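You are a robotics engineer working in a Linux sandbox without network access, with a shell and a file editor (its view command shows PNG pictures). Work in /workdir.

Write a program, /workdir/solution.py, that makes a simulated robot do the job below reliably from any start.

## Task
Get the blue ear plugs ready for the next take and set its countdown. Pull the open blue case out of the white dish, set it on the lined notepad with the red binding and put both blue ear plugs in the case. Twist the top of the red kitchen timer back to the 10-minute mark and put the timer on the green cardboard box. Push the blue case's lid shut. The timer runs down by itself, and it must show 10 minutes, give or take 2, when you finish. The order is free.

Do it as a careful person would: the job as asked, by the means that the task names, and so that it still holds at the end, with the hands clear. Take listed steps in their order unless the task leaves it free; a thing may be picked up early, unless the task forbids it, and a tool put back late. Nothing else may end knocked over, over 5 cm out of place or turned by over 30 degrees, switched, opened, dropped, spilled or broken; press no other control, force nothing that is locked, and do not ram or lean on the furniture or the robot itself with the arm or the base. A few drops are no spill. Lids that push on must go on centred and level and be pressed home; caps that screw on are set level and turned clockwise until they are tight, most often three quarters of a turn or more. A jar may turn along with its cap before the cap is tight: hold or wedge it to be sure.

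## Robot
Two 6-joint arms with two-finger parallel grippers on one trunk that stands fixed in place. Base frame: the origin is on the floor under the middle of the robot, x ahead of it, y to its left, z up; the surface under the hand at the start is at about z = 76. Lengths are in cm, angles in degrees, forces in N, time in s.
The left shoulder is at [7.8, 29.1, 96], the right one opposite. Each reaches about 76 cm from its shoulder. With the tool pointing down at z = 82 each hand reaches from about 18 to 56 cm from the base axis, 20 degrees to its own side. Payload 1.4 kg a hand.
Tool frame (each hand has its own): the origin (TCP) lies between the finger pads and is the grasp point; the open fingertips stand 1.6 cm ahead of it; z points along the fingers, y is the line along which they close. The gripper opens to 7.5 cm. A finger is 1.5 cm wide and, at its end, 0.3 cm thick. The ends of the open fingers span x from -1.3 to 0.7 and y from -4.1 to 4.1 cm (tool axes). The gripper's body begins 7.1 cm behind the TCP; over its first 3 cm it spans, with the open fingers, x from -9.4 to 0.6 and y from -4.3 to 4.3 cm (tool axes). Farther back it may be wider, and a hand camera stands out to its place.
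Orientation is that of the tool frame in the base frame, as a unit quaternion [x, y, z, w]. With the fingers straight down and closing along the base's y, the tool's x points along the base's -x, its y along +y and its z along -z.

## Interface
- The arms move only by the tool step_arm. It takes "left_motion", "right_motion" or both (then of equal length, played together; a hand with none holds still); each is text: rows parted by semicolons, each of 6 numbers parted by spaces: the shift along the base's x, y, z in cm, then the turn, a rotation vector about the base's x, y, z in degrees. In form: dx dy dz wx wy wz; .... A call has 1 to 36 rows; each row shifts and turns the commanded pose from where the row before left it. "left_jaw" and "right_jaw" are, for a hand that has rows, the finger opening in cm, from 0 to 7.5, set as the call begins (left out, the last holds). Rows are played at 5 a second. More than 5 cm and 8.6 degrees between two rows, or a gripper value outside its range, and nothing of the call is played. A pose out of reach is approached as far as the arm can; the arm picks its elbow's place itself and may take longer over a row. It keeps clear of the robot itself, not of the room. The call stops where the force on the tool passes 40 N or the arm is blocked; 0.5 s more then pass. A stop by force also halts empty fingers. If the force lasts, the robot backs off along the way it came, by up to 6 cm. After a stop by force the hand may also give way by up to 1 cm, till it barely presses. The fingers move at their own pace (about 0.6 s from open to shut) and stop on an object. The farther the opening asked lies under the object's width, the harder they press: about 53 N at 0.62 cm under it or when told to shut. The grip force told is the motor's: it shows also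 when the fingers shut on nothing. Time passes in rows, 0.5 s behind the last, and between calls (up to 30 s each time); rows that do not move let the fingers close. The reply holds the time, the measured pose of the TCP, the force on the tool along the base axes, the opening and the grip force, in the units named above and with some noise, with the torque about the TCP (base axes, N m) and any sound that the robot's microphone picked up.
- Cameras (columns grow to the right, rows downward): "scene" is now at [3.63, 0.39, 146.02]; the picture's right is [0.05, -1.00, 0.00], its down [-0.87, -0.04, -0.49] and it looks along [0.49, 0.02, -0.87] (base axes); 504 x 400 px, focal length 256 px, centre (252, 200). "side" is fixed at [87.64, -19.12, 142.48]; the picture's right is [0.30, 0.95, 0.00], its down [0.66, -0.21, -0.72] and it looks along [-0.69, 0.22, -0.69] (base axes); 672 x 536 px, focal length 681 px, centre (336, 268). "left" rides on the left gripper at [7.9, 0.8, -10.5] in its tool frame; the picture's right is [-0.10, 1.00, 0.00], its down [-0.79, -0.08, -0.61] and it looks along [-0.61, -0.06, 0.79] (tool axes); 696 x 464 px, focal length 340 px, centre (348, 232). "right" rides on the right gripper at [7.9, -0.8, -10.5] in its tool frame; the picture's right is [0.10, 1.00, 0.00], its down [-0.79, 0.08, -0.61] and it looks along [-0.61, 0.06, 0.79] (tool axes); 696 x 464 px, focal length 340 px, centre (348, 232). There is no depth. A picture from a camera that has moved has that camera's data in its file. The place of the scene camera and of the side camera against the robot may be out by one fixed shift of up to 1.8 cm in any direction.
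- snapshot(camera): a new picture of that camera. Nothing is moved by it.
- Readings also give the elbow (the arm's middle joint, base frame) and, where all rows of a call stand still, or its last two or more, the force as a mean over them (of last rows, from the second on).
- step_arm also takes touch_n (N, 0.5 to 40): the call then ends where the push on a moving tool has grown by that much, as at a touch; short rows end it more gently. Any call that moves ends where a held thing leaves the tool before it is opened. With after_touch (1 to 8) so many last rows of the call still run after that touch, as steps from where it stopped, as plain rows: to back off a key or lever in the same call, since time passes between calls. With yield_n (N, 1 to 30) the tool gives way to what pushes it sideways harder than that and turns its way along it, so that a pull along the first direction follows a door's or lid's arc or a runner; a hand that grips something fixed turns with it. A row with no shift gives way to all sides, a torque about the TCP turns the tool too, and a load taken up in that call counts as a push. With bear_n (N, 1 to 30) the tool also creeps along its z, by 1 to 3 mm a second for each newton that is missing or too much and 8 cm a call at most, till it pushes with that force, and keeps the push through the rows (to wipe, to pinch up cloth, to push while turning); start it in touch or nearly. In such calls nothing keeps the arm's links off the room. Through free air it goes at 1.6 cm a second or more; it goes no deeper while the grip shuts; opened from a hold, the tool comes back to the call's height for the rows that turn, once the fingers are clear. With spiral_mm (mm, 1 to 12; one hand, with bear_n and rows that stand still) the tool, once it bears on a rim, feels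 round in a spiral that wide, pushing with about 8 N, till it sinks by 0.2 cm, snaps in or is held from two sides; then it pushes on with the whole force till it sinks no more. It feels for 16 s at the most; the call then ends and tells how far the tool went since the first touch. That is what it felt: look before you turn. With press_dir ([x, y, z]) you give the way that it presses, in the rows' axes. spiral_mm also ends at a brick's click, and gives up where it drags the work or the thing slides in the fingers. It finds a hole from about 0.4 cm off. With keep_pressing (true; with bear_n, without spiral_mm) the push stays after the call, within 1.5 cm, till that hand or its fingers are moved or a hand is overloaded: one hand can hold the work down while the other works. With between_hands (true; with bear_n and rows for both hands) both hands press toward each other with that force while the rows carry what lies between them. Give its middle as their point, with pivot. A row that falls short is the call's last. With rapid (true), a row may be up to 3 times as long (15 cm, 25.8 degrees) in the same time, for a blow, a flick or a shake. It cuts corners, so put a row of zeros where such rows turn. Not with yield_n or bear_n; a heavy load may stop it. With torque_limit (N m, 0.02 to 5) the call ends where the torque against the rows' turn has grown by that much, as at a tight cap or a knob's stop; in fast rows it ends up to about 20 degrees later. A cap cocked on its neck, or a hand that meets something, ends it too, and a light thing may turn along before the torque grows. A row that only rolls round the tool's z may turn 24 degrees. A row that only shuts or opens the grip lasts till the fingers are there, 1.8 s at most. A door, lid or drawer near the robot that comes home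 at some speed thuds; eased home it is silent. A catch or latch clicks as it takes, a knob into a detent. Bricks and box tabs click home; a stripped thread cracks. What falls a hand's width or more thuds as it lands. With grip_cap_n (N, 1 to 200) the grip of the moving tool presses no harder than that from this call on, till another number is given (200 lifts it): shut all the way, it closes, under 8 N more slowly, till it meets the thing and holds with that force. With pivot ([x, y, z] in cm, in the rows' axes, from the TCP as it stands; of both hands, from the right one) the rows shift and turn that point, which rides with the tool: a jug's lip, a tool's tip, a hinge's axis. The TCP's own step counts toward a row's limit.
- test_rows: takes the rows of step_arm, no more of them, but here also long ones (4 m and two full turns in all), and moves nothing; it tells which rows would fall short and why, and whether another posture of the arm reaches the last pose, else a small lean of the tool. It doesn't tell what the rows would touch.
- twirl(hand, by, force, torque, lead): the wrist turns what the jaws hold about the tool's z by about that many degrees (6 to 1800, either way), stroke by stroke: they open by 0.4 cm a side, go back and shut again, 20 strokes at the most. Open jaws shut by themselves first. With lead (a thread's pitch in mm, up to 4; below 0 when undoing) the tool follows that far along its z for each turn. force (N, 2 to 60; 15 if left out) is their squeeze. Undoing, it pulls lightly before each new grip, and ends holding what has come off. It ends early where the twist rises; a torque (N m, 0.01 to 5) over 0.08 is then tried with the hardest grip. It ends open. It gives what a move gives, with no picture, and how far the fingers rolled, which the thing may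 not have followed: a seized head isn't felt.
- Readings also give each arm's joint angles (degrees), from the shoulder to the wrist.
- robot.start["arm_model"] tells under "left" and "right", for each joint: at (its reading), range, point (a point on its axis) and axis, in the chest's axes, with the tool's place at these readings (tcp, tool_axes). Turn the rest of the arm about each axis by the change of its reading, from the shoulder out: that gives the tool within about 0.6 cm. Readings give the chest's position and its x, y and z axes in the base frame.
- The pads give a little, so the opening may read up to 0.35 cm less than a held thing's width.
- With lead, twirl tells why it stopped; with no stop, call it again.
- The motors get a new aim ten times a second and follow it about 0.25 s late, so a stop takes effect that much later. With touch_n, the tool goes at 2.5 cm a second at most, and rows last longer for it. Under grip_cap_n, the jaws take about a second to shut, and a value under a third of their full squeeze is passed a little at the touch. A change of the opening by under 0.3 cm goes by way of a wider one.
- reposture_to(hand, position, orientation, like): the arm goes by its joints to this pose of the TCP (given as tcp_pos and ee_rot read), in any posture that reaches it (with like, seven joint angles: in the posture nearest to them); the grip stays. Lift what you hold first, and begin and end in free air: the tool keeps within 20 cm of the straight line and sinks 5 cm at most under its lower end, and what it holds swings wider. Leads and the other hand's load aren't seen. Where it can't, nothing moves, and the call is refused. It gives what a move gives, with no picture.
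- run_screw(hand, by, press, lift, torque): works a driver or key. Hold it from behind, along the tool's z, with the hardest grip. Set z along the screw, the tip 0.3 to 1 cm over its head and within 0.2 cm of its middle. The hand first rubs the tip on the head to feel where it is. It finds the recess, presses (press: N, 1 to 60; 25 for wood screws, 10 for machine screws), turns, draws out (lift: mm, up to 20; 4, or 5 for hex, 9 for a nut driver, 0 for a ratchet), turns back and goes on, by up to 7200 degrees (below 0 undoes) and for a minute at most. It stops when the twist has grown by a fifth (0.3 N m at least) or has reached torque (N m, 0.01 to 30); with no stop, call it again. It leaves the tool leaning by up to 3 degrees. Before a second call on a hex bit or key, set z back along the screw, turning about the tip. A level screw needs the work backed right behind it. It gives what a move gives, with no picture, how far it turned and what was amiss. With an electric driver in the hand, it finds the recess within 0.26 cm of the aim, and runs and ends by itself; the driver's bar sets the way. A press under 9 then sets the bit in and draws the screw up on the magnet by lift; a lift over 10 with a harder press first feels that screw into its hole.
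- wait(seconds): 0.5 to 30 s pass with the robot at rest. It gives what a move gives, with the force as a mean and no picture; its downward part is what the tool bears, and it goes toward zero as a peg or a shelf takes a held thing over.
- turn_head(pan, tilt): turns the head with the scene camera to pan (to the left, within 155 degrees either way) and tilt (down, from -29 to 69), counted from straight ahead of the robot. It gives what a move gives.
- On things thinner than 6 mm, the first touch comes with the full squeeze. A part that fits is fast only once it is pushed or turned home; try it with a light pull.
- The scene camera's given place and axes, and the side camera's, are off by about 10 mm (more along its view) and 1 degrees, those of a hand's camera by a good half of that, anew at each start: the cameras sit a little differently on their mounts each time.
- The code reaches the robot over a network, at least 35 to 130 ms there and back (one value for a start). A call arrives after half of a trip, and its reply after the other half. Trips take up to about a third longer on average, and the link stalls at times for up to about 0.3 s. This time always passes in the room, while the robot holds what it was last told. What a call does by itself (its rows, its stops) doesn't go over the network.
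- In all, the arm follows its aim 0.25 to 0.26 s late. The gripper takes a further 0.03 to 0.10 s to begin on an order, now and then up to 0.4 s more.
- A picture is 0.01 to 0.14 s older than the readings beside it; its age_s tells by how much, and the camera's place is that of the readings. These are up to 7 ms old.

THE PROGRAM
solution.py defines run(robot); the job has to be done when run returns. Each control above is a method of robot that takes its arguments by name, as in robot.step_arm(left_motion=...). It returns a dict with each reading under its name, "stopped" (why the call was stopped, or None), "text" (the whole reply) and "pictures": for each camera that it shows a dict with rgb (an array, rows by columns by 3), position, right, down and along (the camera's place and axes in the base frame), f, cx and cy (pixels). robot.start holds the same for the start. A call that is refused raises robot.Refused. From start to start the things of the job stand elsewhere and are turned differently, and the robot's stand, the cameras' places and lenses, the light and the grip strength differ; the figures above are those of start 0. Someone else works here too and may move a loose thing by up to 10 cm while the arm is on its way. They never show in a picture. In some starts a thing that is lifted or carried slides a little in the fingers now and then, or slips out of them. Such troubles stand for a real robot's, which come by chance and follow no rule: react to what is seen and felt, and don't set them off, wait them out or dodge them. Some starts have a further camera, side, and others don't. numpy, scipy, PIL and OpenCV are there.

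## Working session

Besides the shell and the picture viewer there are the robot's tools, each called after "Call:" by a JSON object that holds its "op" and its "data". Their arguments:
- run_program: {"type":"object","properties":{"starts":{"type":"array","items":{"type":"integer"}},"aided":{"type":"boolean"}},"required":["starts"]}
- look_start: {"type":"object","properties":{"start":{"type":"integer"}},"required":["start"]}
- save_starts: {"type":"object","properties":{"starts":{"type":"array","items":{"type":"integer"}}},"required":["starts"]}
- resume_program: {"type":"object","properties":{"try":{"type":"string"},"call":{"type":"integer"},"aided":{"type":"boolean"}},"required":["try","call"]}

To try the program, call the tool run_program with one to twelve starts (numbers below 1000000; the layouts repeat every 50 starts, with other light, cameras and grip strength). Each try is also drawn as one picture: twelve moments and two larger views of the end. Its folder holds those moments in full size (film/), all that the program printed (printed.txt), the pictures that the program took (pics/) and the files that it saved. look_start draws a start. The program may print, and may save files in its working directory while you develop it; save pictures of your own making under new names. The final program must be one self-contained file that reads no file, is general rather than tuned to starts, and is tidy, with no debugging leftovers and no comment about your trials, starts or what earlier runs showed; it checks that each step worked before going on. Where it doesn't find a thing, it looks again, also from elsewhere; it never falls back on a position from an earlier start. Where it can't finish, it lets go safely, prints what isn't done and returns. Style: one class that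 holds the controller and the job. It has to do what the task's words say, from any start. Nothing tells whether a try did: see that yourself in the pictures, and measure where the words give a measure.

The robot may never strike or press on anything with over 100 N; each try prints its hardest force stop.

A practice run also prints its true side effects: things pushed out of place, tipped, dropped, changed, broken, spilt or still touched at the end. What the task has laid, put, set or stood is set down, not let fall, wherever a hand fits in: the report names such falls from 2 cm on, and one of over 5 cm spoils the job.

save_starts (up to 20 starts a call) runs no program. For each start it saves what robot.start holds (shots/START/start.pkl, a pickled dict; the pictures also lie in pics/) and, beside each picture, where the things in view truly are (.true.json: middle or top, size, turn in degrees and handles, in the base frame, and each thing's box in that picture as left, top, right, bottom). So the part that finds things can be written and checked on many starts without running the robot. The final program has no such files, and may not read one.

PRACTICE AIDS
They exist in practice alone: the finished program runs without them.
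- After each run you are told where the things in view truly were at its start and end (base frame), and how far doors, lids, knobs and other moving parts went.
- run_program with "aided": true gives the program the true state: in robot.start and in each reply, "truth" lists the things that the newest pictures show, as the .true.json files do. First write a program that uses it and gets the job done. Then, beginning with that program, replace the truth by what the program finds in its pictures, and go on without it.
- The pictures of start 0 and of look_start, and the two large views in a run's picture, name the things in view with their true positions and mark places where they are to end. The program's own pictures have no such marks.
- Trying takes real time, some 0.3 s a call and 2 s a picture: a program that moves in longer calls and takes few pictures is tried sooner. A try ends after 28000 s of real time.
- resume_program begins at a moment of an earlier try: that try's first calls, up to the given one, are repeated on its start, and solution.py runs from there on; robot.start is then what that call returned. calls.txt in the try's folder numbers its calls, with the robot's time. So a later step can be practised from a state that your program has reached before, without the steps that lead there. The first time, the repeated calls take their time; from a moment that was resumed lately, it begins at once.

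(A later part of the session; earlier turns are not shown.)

View /workdir/runs/038_start717/film.png

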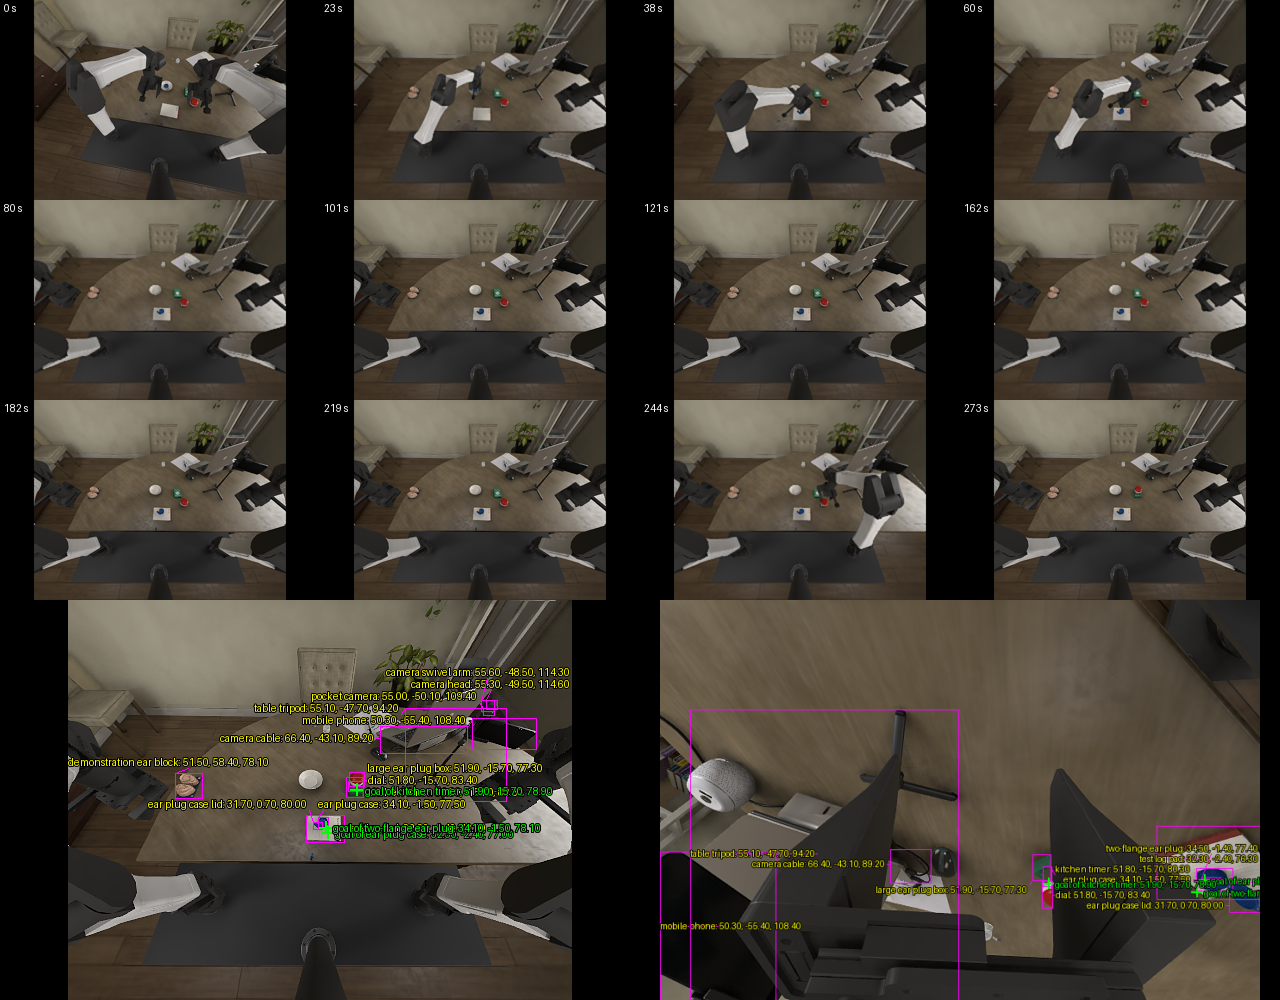

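```bash
cd /workdir && cat src/d_job.py
```

```text
    # ------------------------------------------------------------ planning

    def bearing(self, hand, spot):
        return yaw_of(spot[:3] - self.arms[hand].points[0])

    def solids(self, *spared):
        """All that the hands have to keep clear of."""
        names = self.known - set(spared) - {self.load and self.load.name}
        return ([solid(part) for name in names for part in bulk(name, self.pose(name))] +
                [solid(np.vstack(shape('plug', plug))) for plug in self.loose_plugs])

    def risk(self, hand, poses, points, solids, margin=0.7):
        """A cost for coming near things with these points of the tool: 100 at a touch, endless out of reach."""
        arm, other_hand, room = self.arms[hand], forward(self.arms[HANDS[hand == 'left']], PARKED)[0], []
        for place, axes in poses:
            joints = self.posture(hand, place, axes)
            if joints is None:
                return np.inf
            told, told_axes = forward(arm, joints)[:2]
            room.append([clearance(planes, points @ axes.T + place) / margin for planes in solids] +
                        [clearance(TABLE_TOP, points[points[:, 2] < -2] @ axes.T + place) - PAD_HEIGHT] +
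                        [clearance(planes, points @ told_axes.T + told) / margin for planes in ROBOT_BODY] +
                        [np.linalg.norm(place - p) / 8 + np.linalg.norm(axes - a) for p, a in arm.barred] +
                        [apart(told, other_hand) - 23, leeway(arm, joints) / 8])
        return 100 * (np.maximum(1 - np.min(room, axis=0), 0) ** 2).sum()

    @staticmethod
    def choose(what, options, cost, surcharge):
        option = cheapest(options, cost, surcharge, 250)[0]
        say('   choose', what, option, option and '%.0f' % (cost(*option) + surcharge(*option)))  #DEV
        if option is None:
            raise RuntimeError(f'there is no way to {what}')
        return option

    def travel(self, hand, goal, jaw=None):
        """Take the hand to a pose on the lowest way that keeps clear of everything."""
        self.park(HANDS[hand == 'left'])
        if self.parked(hand):
            self.drive({hand: [DRAWN_IN]})
        self.cross(hand, goal, jaw)

    def parked(self, hand):
        return abs(self.arms[hand].joints - PARKED).max() < 8

    def park(self, hand):
        """Draw the arm in, and only then swing it aside."""
        if not self.parked(hand):
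            self.cross(hand, forward(self.arms[hand], DRAWN_IN, self.errors(hand))[:2])
            self.drive({hand: [PARKED]})

    def cross(self, hand, goal, jaw=None):
        arm, start, solids = self.arms[hand], self.tool(hand), self.solids()
        last = self.route(hand, [goal])[0]
        count = int(max(np.linalg.norm(goal[0] - start[0]) / 2.8, abs(last - arm.joints).max() / 14)) + 1
        shares = np.arange(1, count) / count
        turns = [forward(arm, arm.joints + share * (last - arm.joints), self.errors(hand))[1] for share in shares]
        aside = heading(yaw_of(goal[0] - start[0]) + 90)
        points = np.vstack([gripper_points(gap) for gap in {self.gap(hand), jaw} - {None}] +
                           (self.load.parts if self.load else []))

        def way(lift, swerve):
            floor = min(start[0][2], goal[0][2]) + lift
            up, over = (hover(pose, max(floor - pose[0][2], 0)) for pose in (start, goal))
            middle = [(up[0] + share * (over[0] - up[0]) + swerve * np.sin(np.pi * share) * aside, axes)
                      for share, axes in zip(shares, turns)]
            return [up] * 2 * int(floor > start[0][2]) + middle + [over] * 2 * int(floor > goal[0][2])

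        margin, weight = (1.6, self.load.weight) if self.load else (1.2, 0)
        option = self.choose('get there', product((0, 1, 2, 3, 4.5, 6, 8, 11), (0, 4, -4, 8, -8)),
                             lambda lift, swerve: 3 * lift + abs(swerve),
                             lambda *option: self.risk(hand, way(*option), points, solids, margin) if count > 1 else 0)
        self.go(hand, *way(*option), goal, push=-weight, jaw=jaw, pace=3.2)

    # ------------------------------------------------------------ finding and handling

    def lookouts(self):
        """Look from one place after another."""
        yield self.look('scene')
        for (x, y, yaw, lean), (hand, side) in product(LOOKOUTS, zip(HANDS, (1, -1))):
            self.travel(hand, (np.array([x, side * y, TABLE + 16]), tool_axes(side * yaw, lean)), WIDE)
            self.look('scene')
            yield self.look(hand)

    def find(self, *names):
        if not self.fresh.issuperset(names) and not any(self.fresh.issuperset(names) for _ in self.lookouts()):
            raise RuntimeError(f"the {' and the '.join(set(names) - self.fresh)} cannot be found")

    def visit(self, spot):
        """Bring a hand to where its camera sees a spot from close by; gives that hand."""
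        solids, points = self.solids(), gripper_points(WIDE)

        def viewpoint(hand, skew, lean, height):
            return hover(tool_at(spot, tool_axes(self.bearing(hand, spot) + skew, lean)), height)

        option = self.choose(
            'take a close look', product(HANDS, (0, 30, -30), range(-16, 50, 8), (9, 13)),
            lambda hand, skew, lean, height: (abs(skew) / 3 + abs(lean) + height + apart(spot, self.tool(hand)[0]) / 3 +
                                              apart(spot, self.arms[hand].points[0]) / 2),
            lambda *option: self.risk(option[0], [viewpoint(*option)], points, solids, 1.5))
        self.travel(option[0], viewpoint(*option), WIDE)
        return option[0]

    def find_case(self):
        """The case's pose. Only a close picture tells how it is turned."""
        self.find('case')
        if self.doubt.diagonal()[self.slots['case'][3]] > 10 ** 2:
            self.look(self.visit(self.pose('case')[:3]), 'case')
        return self.pose('case')

    def approach(self, hand, name, grasp, heights, jaw):
        """Bring the open fingers around a thing by stages, aiming anew from a picture at each."""
        for height in heights:
            place, axes = grasp()
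            if height == heights[0]:
                self.travel(hand, hover((place, axes), height), jaw)
            else:
                self.settle(hand, hover((place, axes), height), 0.15 + height / 10)
            view = self.look(hand, name)
            shifted, turned = apart(grasp()[0], place), np.linalg.norm(turn_between(grasp()[1], axes))
            if shifted > (2.5 if height else 0.5) or turned > 15:
                raise RuntimeError(f'the {name} is no longer where it was')
        return view

    def pick_up(self, hand, name, pose, force, widths, height):
        """Close the fingers on a thing and lift it."""
        jaw = self.arms[hand].jaw
        if not widths[0] < self.grip(hand, 0, force) < widths[1]:
            self.grip(hand, np.clip(self.gap(hand) + 1.5, jaw, WIDE))
            raise self.blocked(hand, self.tool(hand), f'its fingers missed the {name}')
        place, axes = self.tool(hand)
        offset = (pose[:3] - place) @ axes
        self.load = SimpleNamespace(hand=hand, name=name, pose=pose, axes=axes, offset=offset, widths=widths, jaw=jaw,
                                    parts=[(part - place) @ axes for part in bulk(name, pose)],
                                    weight=TIMER_WEIGHT * ('timer' in name))
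        self.go(hand, *[raised((place, axes), share * height) for share in (0.5, 1)], push=-self.load.weight, pace=1.5)
        self.check_load()

    def holds(self):
        return self.load.widths[0] < self.gap(self.load.hand) < self.load.widths[1]

    def check_load(self):
        if not self.holds():
            raise RuntimeError(f'the {self.load.name} has slipped from the fingers')

    def set_down(self, spot, axes):
        """Lower the load until it rests on a spot, let go and draw back."""
        load, hand = self.load, self.load.hand
        pose = tool_at(spot, axes, load.offset)
        self.go(hand, raised(pose, 0.9), pace=1)
        self.check_load()
        self.go(hand, raised(pose, -0.4), pace=0.6)
        self.grip(hand, load.jaw)
        self.load, self.levels[load.name] = None, spot[2]
        if load.name != 'plug':
            self.renew(load.name, np.r_[spot, load.pose[3] + turn_between(load.axes, axes)[2], load.pose[4]], 0.15)
        self.withdraw(hand, 6)

    def put_back(self):
        spot, axes = self.load.pose[:3], self.load.axes
        self.travel(self.load.hand, raised(tool_at(spot, axes, self.load.offset), 2.5))
        self.set_down(spot, axes)

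    def recover(self):
        """After a setback: put back what is held, draw the hands away and look afresh."""
        if self.load:
            self.forget_dial()
        try:
            if self.load and self.holds():
                self.put_back()
        except self.troubles as trouble:
            print('Setback:', trouble)
        for hand, arm in self.arms.items():
            if arm.jaw == 0 and self.gap(hand) > 0.2:
                self.grip(hand, min(self.gap(hand) + 1.6, WIDE))
            if self.tool(hand)[0][2] < TABLE + 16:
                above = [self.posture(hand, *hover(self.tool(hand), height)) for height in (3, 6, 9)]
                self.drive({hand: [joints for joints in above if joints is not None] + [DRAWN_IN, PARKED]}, pace=2.5)
        self.load, self.timer_stands = None, False
        self.fresh.clear()
        self.look('scene')

    # ------------------------------------------------------------ the case

    def case_on_notepad(self):
        return (self.known >= {'case', 'notepad'} and
                (abs(within(self.pose('notepad'), self.pose('case'))[:2]) < (3.5, 5.0)).all())

    def move_case(self):
        """Stand the case on the notepad, with its hinge toward the arm and room left around the plugs."""
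        self.find('notepad')
        case, points = self.find_case(), gripper_points(2 * CASE_RADIUS)
        if self.case_on_notepad():
            return
        others = self.solids('case', 'dish', 'notepad')
        lid = [solid(part) for part in shape('case', case)[len(CASE_BODY):]]

        def grasp(skew, lean):
            now = self.pose('case')
            return tool_at(now[:3] + 0.6 * UP, tool_axes(now[3] + 180 + skew, lean), UP * TIP)

        def spot(across, along):
            return placed([np.array([across, along, PAD_HEIGHT])], self.pose('notepad'))[0]

        def stand(across, along, twist):
            yaw = self.bearing(hand, spot(across, along)) + skew + twist
            return tool_at(spot(across, along) + 0.6 * UP, tool_axes(yaw, lean), UP * TIP)

        def unhandy(across, along, twist):
            place = spot(across, along)
            lid_place = place - 3 * heading(self.bearing(hand, place) + twist)
            strain = max(apart(place, self.arms[hand].points[0]) - 43, 30 - place[0], 0)
            crowding = sum(max(14 - apart(lid_place, plug), 0) for plug in self.loose_plugs)
            return np.hypot(across, along) + abs(twist) / 4 + 2 * strain + 3 * crowding

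        def stages(pose):
            return [pose, raised(pose, 3), hover(pose, 7)]

        hand, skew, lean = self.choose(
            'grasp the case', product(HANDS, range(-180, 180, 15), range(0, 50, 5)),
            lambda hand, skew, lean: abs(skew) / 3 + abs(lean - 10),
            lambda hand, skew, lean: self.risk(hand, stages(grasp(skew, lean - 3)), points, others + lid))
        across, along, twist = self.choose(
            'set the case down', product((-2, 0, 2), (-3.5, -2, 0, 2, 3.5), range(-60, 61, 15)), unhandy,
            lambda *option: self.risk(hand, stages(stand(*option)), points, others))
        self.approach(hand, 'case', lambda: grasp(skew, lean), (7, 2, 0), CASE_JAW)
        self.pick_up(hand, 'case', self.pose('case'), 15, (3.3, 4.1), 2.6)
        for _ in range(3):
            aimed = spot(across, along)
            self.travel(hand, raised(stand(across, along, twist), 2))
            if 'notepad' not in self.look(hand).found:
                self.look('scene')
            if apart(aimed, spot(across, along)) < 1:
                break
        self.set_down(spot(across, along), stand(across, along, twist)[1])
        self.look(hand, 'case')

    # ------------------------------------------------------------ the plugs

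    def see_plug(self, hand, plug):
        """Look closely at a plug: its pose, or None if it is gone."""
        self.loose_plugs = [other for other in self.loose_plugs if apart(other, plug) > 3]
        view = self.look(hand)
        near = [other for other in view.plugs if apart(other, plug) < 3]
        if near:
            plug = min(near, key=lambda other: apart(other, plug))
            self.loose_plugs = [other for other in self.loose_plugs if other is not plug]
            say('      plug', plug)  #DEV
            return plug
        covered = not in_sight(view, project(view, plug[:3] + 0.6 * UP)[None])[0]
        return plug if covered or colour_share(view, 'blue', PLUG_SPOTS, plug) > 0.6 else None

    def find_plug(self):
        """The pose of a loose plug, as seen from close by, or None if there is none."""
        lookouts = self.lookouts()
        while self.loose_plugs or any(self.loose_plugs for _ in lookouts):
            guess = self.loose_plugs.pop(0)
            plug = self.see_plug(self.visit(guess[:3]), guess)
            if plug is not None:
                return plug
        return None

    @staticmethod
    def plug_grasp(plug, skew, lean, roll):
        """The fingers around a plug's flanges, their lowest corner just off the ground."""
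        axes = tool_axes(plug[3] + skew, lean, roll)
        spot = plug[:3] + 0.1 * heading(plug[3])
        place = tool_at(spot, axes, FINGERTIP + [lean / 100, 0, -0.4])[0]
        place[2] = plug[2] + 0.12 - (gripper_points(PLUG_JAW) @ axes[2]).min()
        return place, axes

    def plug_berth(self, side, skew, lean, roll, middle=FINGERTIP - 0.4 * UP):
        """The tool pose that holds a plug, whose middle is at this point of the tool, in one half of the case."""
        yaw = self.pose('case')[3] + 180 + skew
        spot = self.pose('case')[:3] + side * heading(yaw + 90) + RELEASE_HEIGHT * UP
        return tool_at(spot, tool_axes(yaw, lean, roll), middle)

    def free_side(self, skew):
        """How far to the left of the case's middle the next plug is to go."""
        return -0.5 if sum(other[:3] @ heading(skew - 90) for other in self.packed_plugs) > 0 else 0.5

    def plan_plug(self, plug):
        """The hand, and how it is to be turned at the plug and at the case, so that the plug stays level."""
        solids, closing, berths = self.solids(), np.vstack([gripper_points(PLUG_JAW), gripper_points(0)]), {}
        around = self.solids('case', 'notepad') + [solid(p) for p in shape('case', self.pose('case'))[len(CASE_BODY):]]

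        def berth_risk(hand, *turned):
            pose = self.plug_berth(self.free_side(turned[0]), *turned)
< truncated lines 288-415 >
...d), 4)], points, solids))
        self.approach(hand, 'case', lambda: touch(skew, lean), (3,), None)
        self.grip(hand, 0)
        self.go(hand, *[touch(skew, lean, share) for share in np.linspace(1, 0, 5)],
                raised(touch(skew, lean, 0), -1.5), pace=0.6, rest=1)
        clicked = 'click' in str(self.reply.get('heard'))
        self.renew('case', self.pose('case') * [1, 1, 1, 1, 0], 0.15)
        self.go(hand, hover(touch(skew, lean), 3.5), pace=1.5)
        self.grip(hand, WIDE)
        self.look(hand, 'case')
        self.tell('case'); true('case', 'lid', 'plugs')  #DEV
        self.latched = self.pose('case')[4] < (8 if clicked else 1.5)

    # ------------------------------------------------------------ the timer

    def minutes(self):
        return (self.ringing_time - self.reply['time']) / 60

    def timer_on_box(self):
        return (self.known >= {'timer', 'box'} and
                (abs(within(self.pose('box'), self.pose('timer'))[:2]) < (1.4, 2.4)).all())

    def timer_grasp(self, yaw, lean, height):
        return tool_at(self.pose('timer')[:3] + height * UP, tool_axes(yaw, lean), UP * TIP)

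    def straddle_timer(self, hand, yaw, lean, height):
        """Bring the fingers around the timer. The last picture is taken while the camera is still above its top."""
        place, axes = self.timer_grasp(yaw, lean, height)
        too_low = max(self.pose('timer')[2] + TIMER_HEIGHT + 2 - (place + axes @ self.arms[hand].mount[0])[2], 0)
        view = self.approach(hand, 'timer', lambda: self.timer_grasp(yaw, lean, height), (8.2 - height, too_low), WIDE)
        self.settle(hand, self.timer_grasp(yaw, lean, height), 0.2)
        return view

    def take_timer(self, hand, yaw, lean, height):
        """Take the timer by its base and lift it straight up to the height at which it clears the box."""
        self.straddle_timer(hand, yaw, lean, height)
        view = self.picture(hand)
        self.pick_up(hand, 'timer', self.pose('timer'), 30, TIMER_WIDTHS, CARRY_HEIGHT)
        self.load.view, self.load.slide = view, 0.0
        if self.has_slid():
            raise RuntimeError('the timer has slid in the fingers')

    def has_slid(self):
        """Whether the held timer has slid down, as its top's place in the hand's picture tells. It is allowed for."""
        load = self.load
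        outline = paint(load.view, np.zeros_like(load.view.hidden), bulk('timer', load.pose))
        rows = [np.nonzero(view.masks['red'] & outline)[0].mean() for view in (load.view, self.picture(load.hand))]
        slide = 13.5 * (rows[0] - rows[1]) / load.view.focal - load.slide
        say('      slide %.1f' % slide)  #DEV
        if slide > 0.9:
            shift = slide * UP @ load.axes
            load.slide += slide
            load.offset, load.parts = load.offset - shift, [part - shift for part in load.parts]
            self.forget_dial()
        return slide > 0.9

    def forget_dial(self):
        self.dial_read, self.ringing_time, self.mark = False, None, None

    def note_dial(self, view):
        """Learn from a close picture of the timer when it will ring."""
        reading = read_dial(view, self.pose('timer'))
        say('      dial', vars(reading)); true('timer', 'dial')  #DEV
        if reading.mark is not None:
            self.mark = reading.mark
        if reading.past is None:
            return
        second, best = np.sort(reading.tens)[-2:]
        if best > 0.7 and best - second > 0.18:
            minutes = reading.past + 10 * reading.tens.argmax()
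        elif self.ringing_time is not None:
            minutes = self.minutes() + wrap(reading.past - self.minutes(), 10)
        else:
            return
        self.ringing_time, self.dial_read = self.reply['time'] + 60 * minutes, True

    def read_timer(self):
        """Look at the timer from one side after another until its scale can be read at the mark."""
        self.find('timer')
        solids, points, tried = self.solids(), gripper_points(WIDE), []
        while not self.dial_read:
            if len(tried) > 1 and (self.mark is None or abs(self.mark - 180) > 70):
                return self.turn_timer()
            if len(tried) > 5:
                raise RuntimeError('the timer cannot be read')

            def cost(hand, yaw, lean):
                facing = abs(yaw) / 8 if self.mark is None else abs(wrap(yaw + 180 - self.mark)) / 2
                return (facing + abs(lean - 25) + apart(self.pose('timer'), self.arms[hand].points[0]) +
                        sum(max(60 - abs(wrap(yaw - other)), 0) for other in tried))

            hand, yaw, lean = self.choose(
                'look at the timer', product(HANDS, range(-180, 180, 15), range(15, 60, 10)), cost,
                lambda hand, yaw, lean: self.risk(hand, [self.timer_grasp(yaw, lean, 8)], points, solids))
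            tried.append(yaw)
            self.note_dial(self.approach(hand, 'timer', lambda: self.timer_grasp(yaw, lean, 4), (4,), WIDE))
            if not self.dial_read:
                self.note_dial(self.straddle_timer(hand, yaw, lean, 4.4))
                self.withdraw(hand, 3.5)

    def plan_twist(self, twist, height):
        """The hand, and its first yaw and its lean, for turning the timer by this much."""
        solids, points = self.solids('timer'), gripper_points(WIDE)

        def ends(yaw, lean):
            return [self.timer_grasp(yaw + side * twist, lean, height + up) for up in (0, 4) for side in (-0.5, 0.5)]

        hand, yaw, lean = self.choose(
            'twist the timer', product(HANDS, range(-90, 91, 15), range(0, 58, 3)),
            lambda hand, yaw, lean: abs(yaw) / 8 + 2 * lean + apart(self.tool(hand)[0], self.pose('timer')) / 5,
            lambda hand, *turned: self.risk(hand, ends(*turned), points, solids))
        return hand, yaw - twist / 2, lean

    def turn_timer(self):
        """Turn the whole timer so that its mark comes round toward the robot."""
        twist = -120 if self.mark is None else np.clip(180 - self.mark, -120, 120)
        hand, yaw, lean = self.plan_twist(twist, 2.4)
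        self.take_timer(hand, yaw, lean, 2.4)
        self.mark = None
        self.load.axes = tool_axes(yaw + twist, lean)
        self.put_back()

    def twist_timer(self):
        """Turn the top to the 10-minute mark, bearing down so that the base stays put."""
        self.find('timer')
        twist = np.clip(6 * (self.minutes() - 10.45), -60, 60)
        hand, yaw, lean = self.plan_twist(twist, 4)
        self.straddle_timer(hand, yaw, lean, 4.4)
        if self.grip(hand, 0, 35) > TIMER_WIDTHS[0]:
            self.dial_read, self.ringing_time = False, self.ringing_time - 7 * twist
            stroke = [self.timer_grasp(yaw + share * twist, lean, 4.2) for share in np.r_[0, 0, np.linspace(0, 1, 9)]]
            self.go(hand, *stroke, push=12, pace=1)
        self.grip(hand, WIDE)
        self.renew('timer', self.pose('timer'), 0.15)
        self.withdraw(hand, 3)
        self.note_dial(self.look(hand, 'timer'))

    def move_timer(self):
        """Stand the timer on the middle of the box."""
        self.find('timer', 'box')
        solids, points, grasps = self.solids('timer'), gripper_points(WIDE), {}

        def height(lean):
            return max(2.4, (lean - 34) / 6)

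        def stand(yaw, lean):
            return tool_at(self.pose('box')[:3] + (BOX_HEIGHT + height(lean)) * UP, tool_axes(yaw, lean), UP * TIP)

        def grasp_risk(hand, yaw, lean):
            pose = self.timer_grasp(yaw, lean, height(lean))
            return self.risk(hand, [pose, raised(pose, CARRY_HEIGHT), hover(pose, 6)], points, solids)

        def pair_risk(hand, last_yaw, lean):
            if (hand, lean) not in grasps:
                grasps[hand, lean] = cheapest(
                    product(range(-90, 91, 10)), lambda yaw: abs(yaw - self.bearing(hand, self.pose('timer')) / 2) / 5,
                    lambda yaw: grasp_risk(hand, yaw, lean))
            pose = stand(last_yaw, lean)
            return grasps[hand, lean][1] + self.risk(hand, [pose, raised(pose, 2.4), hover(pose, 6)], points, solids)

        hand, last_yaw, lean = self.choose(
            'take the timer to the box', product(HANDS, range(-60, 61, 10), range(10, 64, 4)),
            lambda hand, yaw, lean: lean + abs(yaw - self.bearing(hand, self.pose('box'))) / 5, pair_risk)
        yaw, = grasps[hand, lean][0]
        aimed = self.pose('box')
        self.travel(hand, hover(stand(last_yaw, lean), 6), WIDE)
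        self.look(hand)
        if apart(aimed, self.pose('box')) > 2.5:
            raise RuntimeError('the box is no longer where it was')
        self.take_timer(hand, yaw, lean, height(lean))
        for _ in range(3):
            aimed = self.pose('box')
            self.travel(hand, tool_at(aimed[:3] + CARRY_HEIGHT * UP, tool_axes(last_yaw, lean), self.load.offset))
            self.check_load()
            if self.has_slid():
                continue
            self.look('scene')
            view = self.look(hand)
            if apart(aimed, self.pose('box')) < 1 and colour_share(view, 'green', BOX_SPOTS, self.pose('box')) > 0.6:
                break
        else:
            raise RuntimeError('the box is no longer where it was')
        say('      green', colour_share(view, 'green', BOX_SPOTS, self.pose('box')))  #DEV
        self.set_down(self.pose('box')[:3] + BOX_HEIGHT * UP, tool_axes(last_yaw, lean))
        self.note_dial(self.look(hand, 'timer'))

    def check_timer(self):
        """See from close by whether the timer still stands, and on what."""
        fit = next(filter(None, map(timer_any_way, self.lookouts())), None)
        if fit is None:
            raise RuntimeError('the timer cannot be found')
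        fit = timer_any_way(self.look(self.visit(shape(fit.name, fit.pose)[0].mean(0) - 2 * UP))) or fit
        say('      way', fit.name, fit.pose, fit.share, fit.cover); true('timer', 'dial')  #DEV
        self.known -= {'timer', 'fallen timer'}
        self.timer_stands = fit.name == 'timer'
        self.levels['timer'] = self.ground(fit.pose) if fit.pose[2] < TABLE + 1.3 else TABLE + BOX_HEIGHT
        self.renew(fit.name, fit.pose, 0.15)
        if not self.timer_stands:
            self.right_timer()

    def right_timer(self):
        """Take the fallen timer by its sides, turn it upright and stand it where its top lay."""
        fallen = self.pose('fallen timer')
        solids, points, stands = self.solids('fallen timer'), gripper_points(WIDE), {}
        spot = shape('fallen timer', fallen)[0].mean(0)
        spot[2] = TABLE

        def grasp(flip, lean):
            now = self.pose('fallen timer')
            waist = placed(toppled(3.6 * UP, now[4]), now)[0]
            return tool_at(waist, tool_axes(now[3], lean) @ turn(UP * flip), 0.6 * UP)

        def stand(flip, lean, yaw, slant):
            lean += slant - self.pose('fallen timer')[4]
            return tool_at(spot + (3.6 + slant / 20) * UP, tool_axes(yaw, lean) @ turn(UP * flip), 0.6 * UP)

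        def pose_risk(hand, pose):
            return self.risk(hand, [pose, raised(pose, 3), hover(pose, 6)], points, solids)

        def pair_risk(hand, flip, lean):
            risk = pose_risk(hand, grasp(flip, lean))
            stands[hand, flip, lean], total = cheapest(
                product(range(-180, 180, 20), (0, 7, 14)),
                lambda yaw, slant: risk + abs(wrap(yaw - fallen[3])) / 6 + 2 * slant,
                lambda *last: pose_risk(hand, stand(flip, lean, *last)), 250)
            return total

        hand, flip, lean = self.choose(
            'stand the timer up', product(HANDS, (0, 180), range(-20, 56, 5)),
            lambda hand, flip, lean: abs(lean - fallen[4] / 2) + apart(self.tool(hand)[0], spot) / 5, pair_risk)
        say('   stand', stands[hand, flip, lean])  #DEV
        self.approach(hand, 'fallen timer', lambda: grasp(flip, lean), (7, 4), WIDE)
        self.settle(hand, grasp(flip, lean), 0.2)
        self.tell('fallen timer'); true('timer', 'dial')  #DEV
        self.forget_dial()
        self.pick_up(hand, 'fallen timer', self.pose('fallen timer'), 30, TIMER_WIDTHS, 3.2)
        place, axes = stand(flip, lean, *stands[hand, flip, lean])
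        vars(self.load).update(name='timer', pose=np.r_[spot, 0, 0], axes=axes, offset=(spot - place) @ axes)
        self.known.remove('fallen timer')
        self.put_back()

    # ------------------------------------------------------------ the job

    def to_do(self):
        """The steps that are still open, each with what is amiss."""
        timer_set = self.dial_read and abs(self.minutes() - 10.2) < (1.5 if self.timer_on_box() else 0.7)
        steps = [(self.move_case, 'the case is not on the notepad', not self.case_on_notepad()),
                 (self.pack_plug, 'the plugs are not both in the case, which is left open', self.plugs_in < 2),
                 (self.shut_lid, 'the lid is not shut', self.plugs_in == 2 and not self.latched),
                 (self.check_timer, 'the timer is not seen to stand', not self.timer_stands),
                 (self.twist_timer if self.dial_read else self.read_timer, 'the timer is not set', not timer_set),
                 (self.move_timer, 'the timer is not on the box', not self.timer_on_box())]
        return {step: amiss for step, amiss, is_open in steps if is_open}

    def next_step(self):
        return next((step for step in self.to_do() if self.tries[step] < MOST_TRIES), None)

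    def survey(self):
        """Look with both hands, then take them out of the scene camera's way."""
        self.drive({hand: [DRAWN_IN, SURVEYING] for hand in HANDS}, WIDE, rest=2)
        for hand in HANDS:
            self.look(hand)
        self.drive({hand: [DRAWN_IN, PARKED] for hand in HANDS})
        self.look('scene')

    def get_ready(self):
        self.take(self.robot.turn_head(pan=0, tilt=58))
        self.drive({hand: [] for hand in HANDS}, WIDE, rest=3)
        for hand in HANDS:
            self.calibrate_camera(hand)
            self.look(hand)
        self.survey()

    def check_all(self):
        """Take the hands away and see that everything is still where it was put."""
        for hand in HANDS:
            self.park(hand)
        self.survey()

    def work(self):
        self.get_ready()
        while step := self.next_step():
            self.tries[step] += 1
            say('STEP', step.__name__)  #DEV
            try:
                step()
                if not self.next_step():
                    self.check_all()
            except self.troubles as trouble:
                print('Setback:', trouble)
                self.recover()

    def run(self):
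        try:
            self.work()
        except self.troubles as trouble:
            print('Giving up:', trouble)
        if self.to_do():
            print('Not done:', '; '.join(self.to_do().values()))
        else:
            print(f'Done; the timer shows {self.minutes():.1f} minutes.')
```

```bash
cd /workdir && ls runs/038_start717 runs/038_start717/pics | head -150; cut -c1-160 runs/038_start717/calls.txt | sed -n 30,110p
```

```text
runs/038_start717:
calls.txt
film
film.png
pics
printed.txt
solution.py

runs/038_start717/pics:
000_left.json
000_left.png
000_right.json
000_right.png
000_scene.json
000_scene.png
000_side.json
000_side.png
003_left.json
003_left.png
004_left.json
004_left.png
005_right.json
005_right.png
006_right.json
006_right.png
009_left.json
009_left.png
010_right.json
010_right.png
012_scene.json
012_scene.png
016_left.json
016_left.png
018_left.json
018_left.png
020_left.json
020_left.png
024_left.json
024_left.png
030_left.json
030_left.png
031_scene.json
031_scene.png
038_left.json
038_left.png
040_left.json
040_left.png
042_left.json
042_left.png
045_left.json
045_left.png
052_left.json
052_left.png
055_left.json
055_left.png
063_left.json
063_left.png
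065_left.json
065_left.png
069_left.json
069_left.png
072_scene.json
072_scene.png
075_left.json
075_left.png
078_left.json
078_left.png
080_left.json
080_left.png
083_scene.json
083_scene.png
086_left.json
086_left.png
089_left.json
089_left.png
092_scene.json
092_scene.png
095_left.json
095_left.png
098_left.json
098_left.png
100_scene.json
100_scene.png
103_left.json
103_left.png
106_left.json
106_left.png
108_left.json
108_left.png
111_scene.json
111_scene.png
114_left.json
114_left.png
117_left.json
117_left.png
119_scene.json
119_scene.png
122_left.json
122_left.png
125_left.json
125_left.png
127_scene.json
127_scene.png
130_left.json
130_left.png
133_left.json
133_left.png
135_scene.json
135_scene.png
136_scene.json
136_scene.png
139_right.json
139_right.png
141_right.json
141_right.png
143_right.json
143_right.png
145_right.json
145_right.png
154_right.json
154_right.png
156_right.json
156_right.png
159_right.json
159_right.png
161_right.json
161_right.png
163_right.json
163_right.png
167_right.json
167_right.png
169_right.json
169_right.png
170_scene.json
170_scene.png
171_right.json
171_right.png
177_right.json
177_right.png
182_left.json
182_left.png
183_right.json
183_right.png
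185_scene.json
185_scene.png
30 34.8 s step_arm
31 35.9 s step_arm
32 37.5 s step_arm
33 37.6 s snapshot
34 40.2 s step_arm
35 40.3 s snapshot
36 42.0 s step_arm
37 42.2 s snapshot
38 43.6 s step_arm
39 43.7 s snapshot
40 45.1 s step_arm
41 46.0 s step_arm
42 47.8 s step_arm
43 49.0 s step_arm
44 52.5 s step_arm
45 52.6 s snapshot
46 54.4 s step_arm
47 54.5 s snapshot
48 55.8 s step_arm
49 56.7 s step_arm
50 57.6 s step_arm
51 58.6 s step_arm
52 60.1 s step_arm
53 61.6 s step_arm
54 61.8 s snapshot
55 65.0 s step_arm
56 65.1 s snapshot
57 73.2 s step_arm
58 73.3 s snapshot
59 79.7 s step_arm
60 79.9 s snapshot
61 82.1 s step_arm
62 84.5 s step_arm
63 84.6 s snapshot
64 93.0 s step_arm
65 93.1 s snapshot
66 94.5 s step_arm
67 94.7 s snapshot
68 101.3 s step_arm
69 101.4 s snapshot
70 103.7 s step_arm
71 106.0 s step_arm
72 106.2 s snapshot
73 114.5 s step_arm
74 114.6 s snapshot
75 121.0 s step_arm
76 121.2 s snapshot
77 123.5 s step_arm
78 125.8 s step_arm
79 125.9 s snapshot
80 133.9 s step_arm
81 134.0 s snapshot
82 140.4 s step_arm
83 140.6 s snapshot
84 142.8 s step_arm
85 145.3 s step_arm
86 145.4 s snapshot
87 153.7 s step_arm
88 153.8 s snapshot
89 155.2 s step_arm
90 155.3 s snapshot
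91 161.9 s step_arm
92 162.1 s snapshot
93 164.3 s step_arm
94 166.7 s step_arm
95 166.8 s snapshot
96 175.1 s step_arm
97 175.2 s snapshot
98 181.6 s step_arm
99 181.8 s snapshot
100 184.0 s step_arm
101 186.3 s step_arm
102 186.4 s snapshot
103 193.5 s step_arm
104 193.7 s snapshot
105 200.1 s step_arm
106 200.2 s snapshot
107 202.4 s step_arm
108 204.8 s step_arm
109 204.9 s snapshot
110 211.9 s step_arm
```

```bash
cd /workdir && sed -n 280,420p src/d_job.py
```

```text
    def plan_plug(self, plug):
        """The hand, and how it is to be turned at the plug and at the case, so that the plug stays level."""
        solids, closing, berths = self.solids(), np.vstack([gripper_points(PLUG_JAW), gripper_points(0)]), {}
        around = self.solids('case', 'notepad') + [solid(p) for p in shape('case', self.pose('case'))[len(CASE_BODY):]]

        def berth_risk(hand, *turned):
            pose = self.plug_berth(self.free_side(turned[0]), *turned)
            return self.risk(hand, [pose, hover(pose, 4.5)], gripper_points(1.5), around)

        def crossing(skew):
            return sum(max(abs(wrap(skew - other[3], 180)) - 10, 0) for other in self.packed_plugs)

        def pair_risk(hand, skew, lean, roll):
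            if (hand, lean) not in berths:
                berths[hand, lean] = cheapest(
                    product(range(-90, 91, 15), (lean - 8, lean, lean + 8), (-16, -8, 0, 8, 16)),
                    lambda skew, other, roll: abs(skew) / 5 + crossing(skew) + 1.5 * abs(other - lean) + abs(roll),
                    lambda *turned: berth_risk(hand, *turned))
            pose = self.plug_grasp(plug, skew, lean, roll)
            return berths[hand, lean][1] + self.risk(hand, [pose, hover(pose, 5)], closing, solids, 0.9)

        hand, *turned = self.choose(
            'take a plug to the case',
            product(HANDS, (0, 180, 20, -20, 160, -160), range(-16, 41, 8), (-14, -7, 0, 7, 14)),
            lambda hand, skew, lean, roll: (1.5 * abs(wrap(skew, 180)) + abs(lean) + 2 * abs(roll) +
                                            apart(self.tool(hand)[0], plug) / 20 +
                                            abs(wrap(plug[3] + skew - self.bearing(hand, plug))) / 40), pair_risk)
        return hand, turned, berths[hand, turned[1]][0]

    def pack_plug(self):
        """Lay one plug in the case."""
        self.find_case()
        plug = self.find_plug()
        if plug is None:
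            self.inspect_case()
            self.plugs_in = max(self.plugs_in, min(self.plugs_laid, 2))
            if self.plugs_in < 2:
                raise RuntimeError('no loose plug is to be seen')
            return
        hand, at_plug, at_case = self.plan_plug(plug)
        say('   berth', at_case)  #DEV
        for height in (4.5, 2.0):
            if height > 4:
                self.travel(hand, hover(self.plug_grasp(plug, *at_plug), height), PLUG_JAW)
            else:
                self.settle(hand, hover(self.plug_grasp(plug, *at_plug), height), 0.35)
            plug = self.see_plug(hand, plug)
            if plug is None:
                raise RuntimeError('the plug is no longer where it was')
        self.settle(hand, self.plug_grasp(plug, *at_plug), np.array([0.2, 0.2, 0.1]))
        self.picture(hand); true('plugs')  #DEV
        self.pick_up(hand, 'plug', plug, 9, (0.3, 1.4), 2.5)
        middle = (self.load.offset + 0.56 * UP @ self.load.axes) * [1, 0, 1]
        say('      middle', middle)  #DEV
        side = self.free_side(at_case[0])
        self.approach(hand, 'case', lambda: self.plug_berth(side, *at_case, middle), (4.5, 1.3), None)
        self.check_load()
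        self.settle(hand, raised(self.plug_berth(side, *at_case, middle), 0.7), np.array([0.1, 0.1, 0.25]))
        self.settle(hand, self.plug_berth(side, *at_case, middle), 0.15, 2)
        self.dev_release(hand, side, at_case, middle)  #DEV
        self.grip(hand, RELEASE_JAW)
        self.load = None
        self.plugs_laid += 1
        self.plugs_in += 1
        true('plugs', 'case')  #DEV
        self.withdraw(hand, 5)
        self.inspect_case()

    def inspect_case(self):
        """Look into the case and count the plugs."""
        case, solids, points = self.pose('case'), self.solids(), gripper_points(CASE_JAW)

        def viewpoint(hand, skew, lean):
            lens, axes = self.arms[hand].mount
            ray = axes @ [0, -0.42, 1]
            return tool_at(case[:3], tool_axes(case[3] + 180 + skew, lean), lens + ray * (9 - lens[2]) / ray[2])

        hand, skew, lean = self.choose(
            'look into the case', product(HANDS, range(-90, 91, 30), range(-8, 50, 8)),
            lambda hand, skew, lean: abs(skew) / 5 + abs(lean + 3) + apart(self.tool(hand)[0], case) / 2,
            lambda hand, *turned: self.risk(hand, [viewpoint(hand, *turned)], points, solids))
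        self.travel(hand, viewpoint(hand, skew, lean), CASE_JAW)
        view = self.look(hand, 'case')
        self.packed_plugs = plugs_in_case(view, self.pose('case'))
        self.plugs_in = min(len(self.packed_plugs), 2 - bool(view.plugs))
        view.tag = 'inspect'; say('      INSIDE', view.match, self.packed_plugs); true('plugs', 'case')  #DEV

    # ------------------------------------------------------------ the lid

    def shut_lid(self):
        if self.find_case()[4] > 52:
            self.swing_lid()
        else:
            self.press_lid()

    def swing_lid(self):
        """Tip the lid forward by its rim. The hinge is so stiff that a push from behind would only slide the case."""
        solids, points = self.solids('case', 'notepad'), gripper_points(CASE_JAW)
        needed = self.pose('case')[4] - 32

        def on_rim(skew, lean, swung=0.0):
            case = self.pose('case')
            spot = on_lid(case, case[4] - swung, 1.8 * UP) + min(swung / 25, 0.4) * UP
            return tool_at(spot, tool_axes(case[3] + 180, lean - swung) @ turn(UP * skew), np.array([-0.3, 0, 0.8]))

        def stroke_risk(hand, skew, lean, swing):
            ends = [on_rim(skew, lean), on_rim(skew, lean, swing + 2)]
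            return self.risk(hand, ends + [hover(pose, 4.5) for pose in ends], points, solids)

        hand, skew, lean, swing = self.choose(
            'swing the lid', product(HANDS, (0, 180), range(-20, 46, 5), needed * np.array([1, 0.87, 0.55, 0.4, 0.25])),
            lambda hand, skew, lean, swing: needed - swing + skew / 3 + abs(lean - swing / 2 - 5) / 4, stroke_risk)
        self.approach(hand, 'case', lambda: on_rim(skew, lean), (4, 0), CASE_JAW)
        if self.grip(hand, 0, 15) > 3.3:
            self.go(hand, *[on_rim(skew, lean, swung) for swung in np.linspace(0, swing, int(swing / 6) + 2)[1:]])
            self.renew('case', self.pose('case') - [0, 0, 0, 0, swing], 0.15)
        true('case', 'lid')  #DEV
        self.grip(hand, CASE_JAW)
        self.withdraw(hand, 4)
        self.look(hand, 'case')
        self.tell('case'); true('case', 'lid', 'plugs')  #DEV

    def press_lid(self):
        """Push the lid down with the shut fingers until its catch clicks."""
        solids, points = self.solids('case', 'notepad'), gripper_points(0)

        def touch(skew, lean, share=1.0):
            case = self.pose('case')
            return tool_at(on_lid(case, share * max(case[4], 0), np.array([-0.8, 0, LID_TOP])),
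                           tool_axes(case[3] + 180 + skew, lean))

        hand, skew, lean = self.choose(
            'press the lid', product(HANDS, range(-180, 180, 30), range(0, 40, 5)),
            lambda hand, skew, lean: abs(skew) / 5 + abs(lean - 10) + apart(self.tool(hand)[0], self.pose('case')) / 5,
            lambda hand, *turned: self.risk(hand, [touch(*turned, 0), hover(touch(*turned), 4)], points, solids))
        self.approach(hand, 'case', lambda: touch(skew, lean), (3,), None)
        self.grip(hand, 0)
        self.go(hand, *[touch(skew, lean, share) for share in np.linspace(1, 0, 5)],
                raised(touch(skew, lean, 0), -1.5), pace=0.6, rest=1)
        clicked = 'click' in str(self.reply.get('heard'))
```

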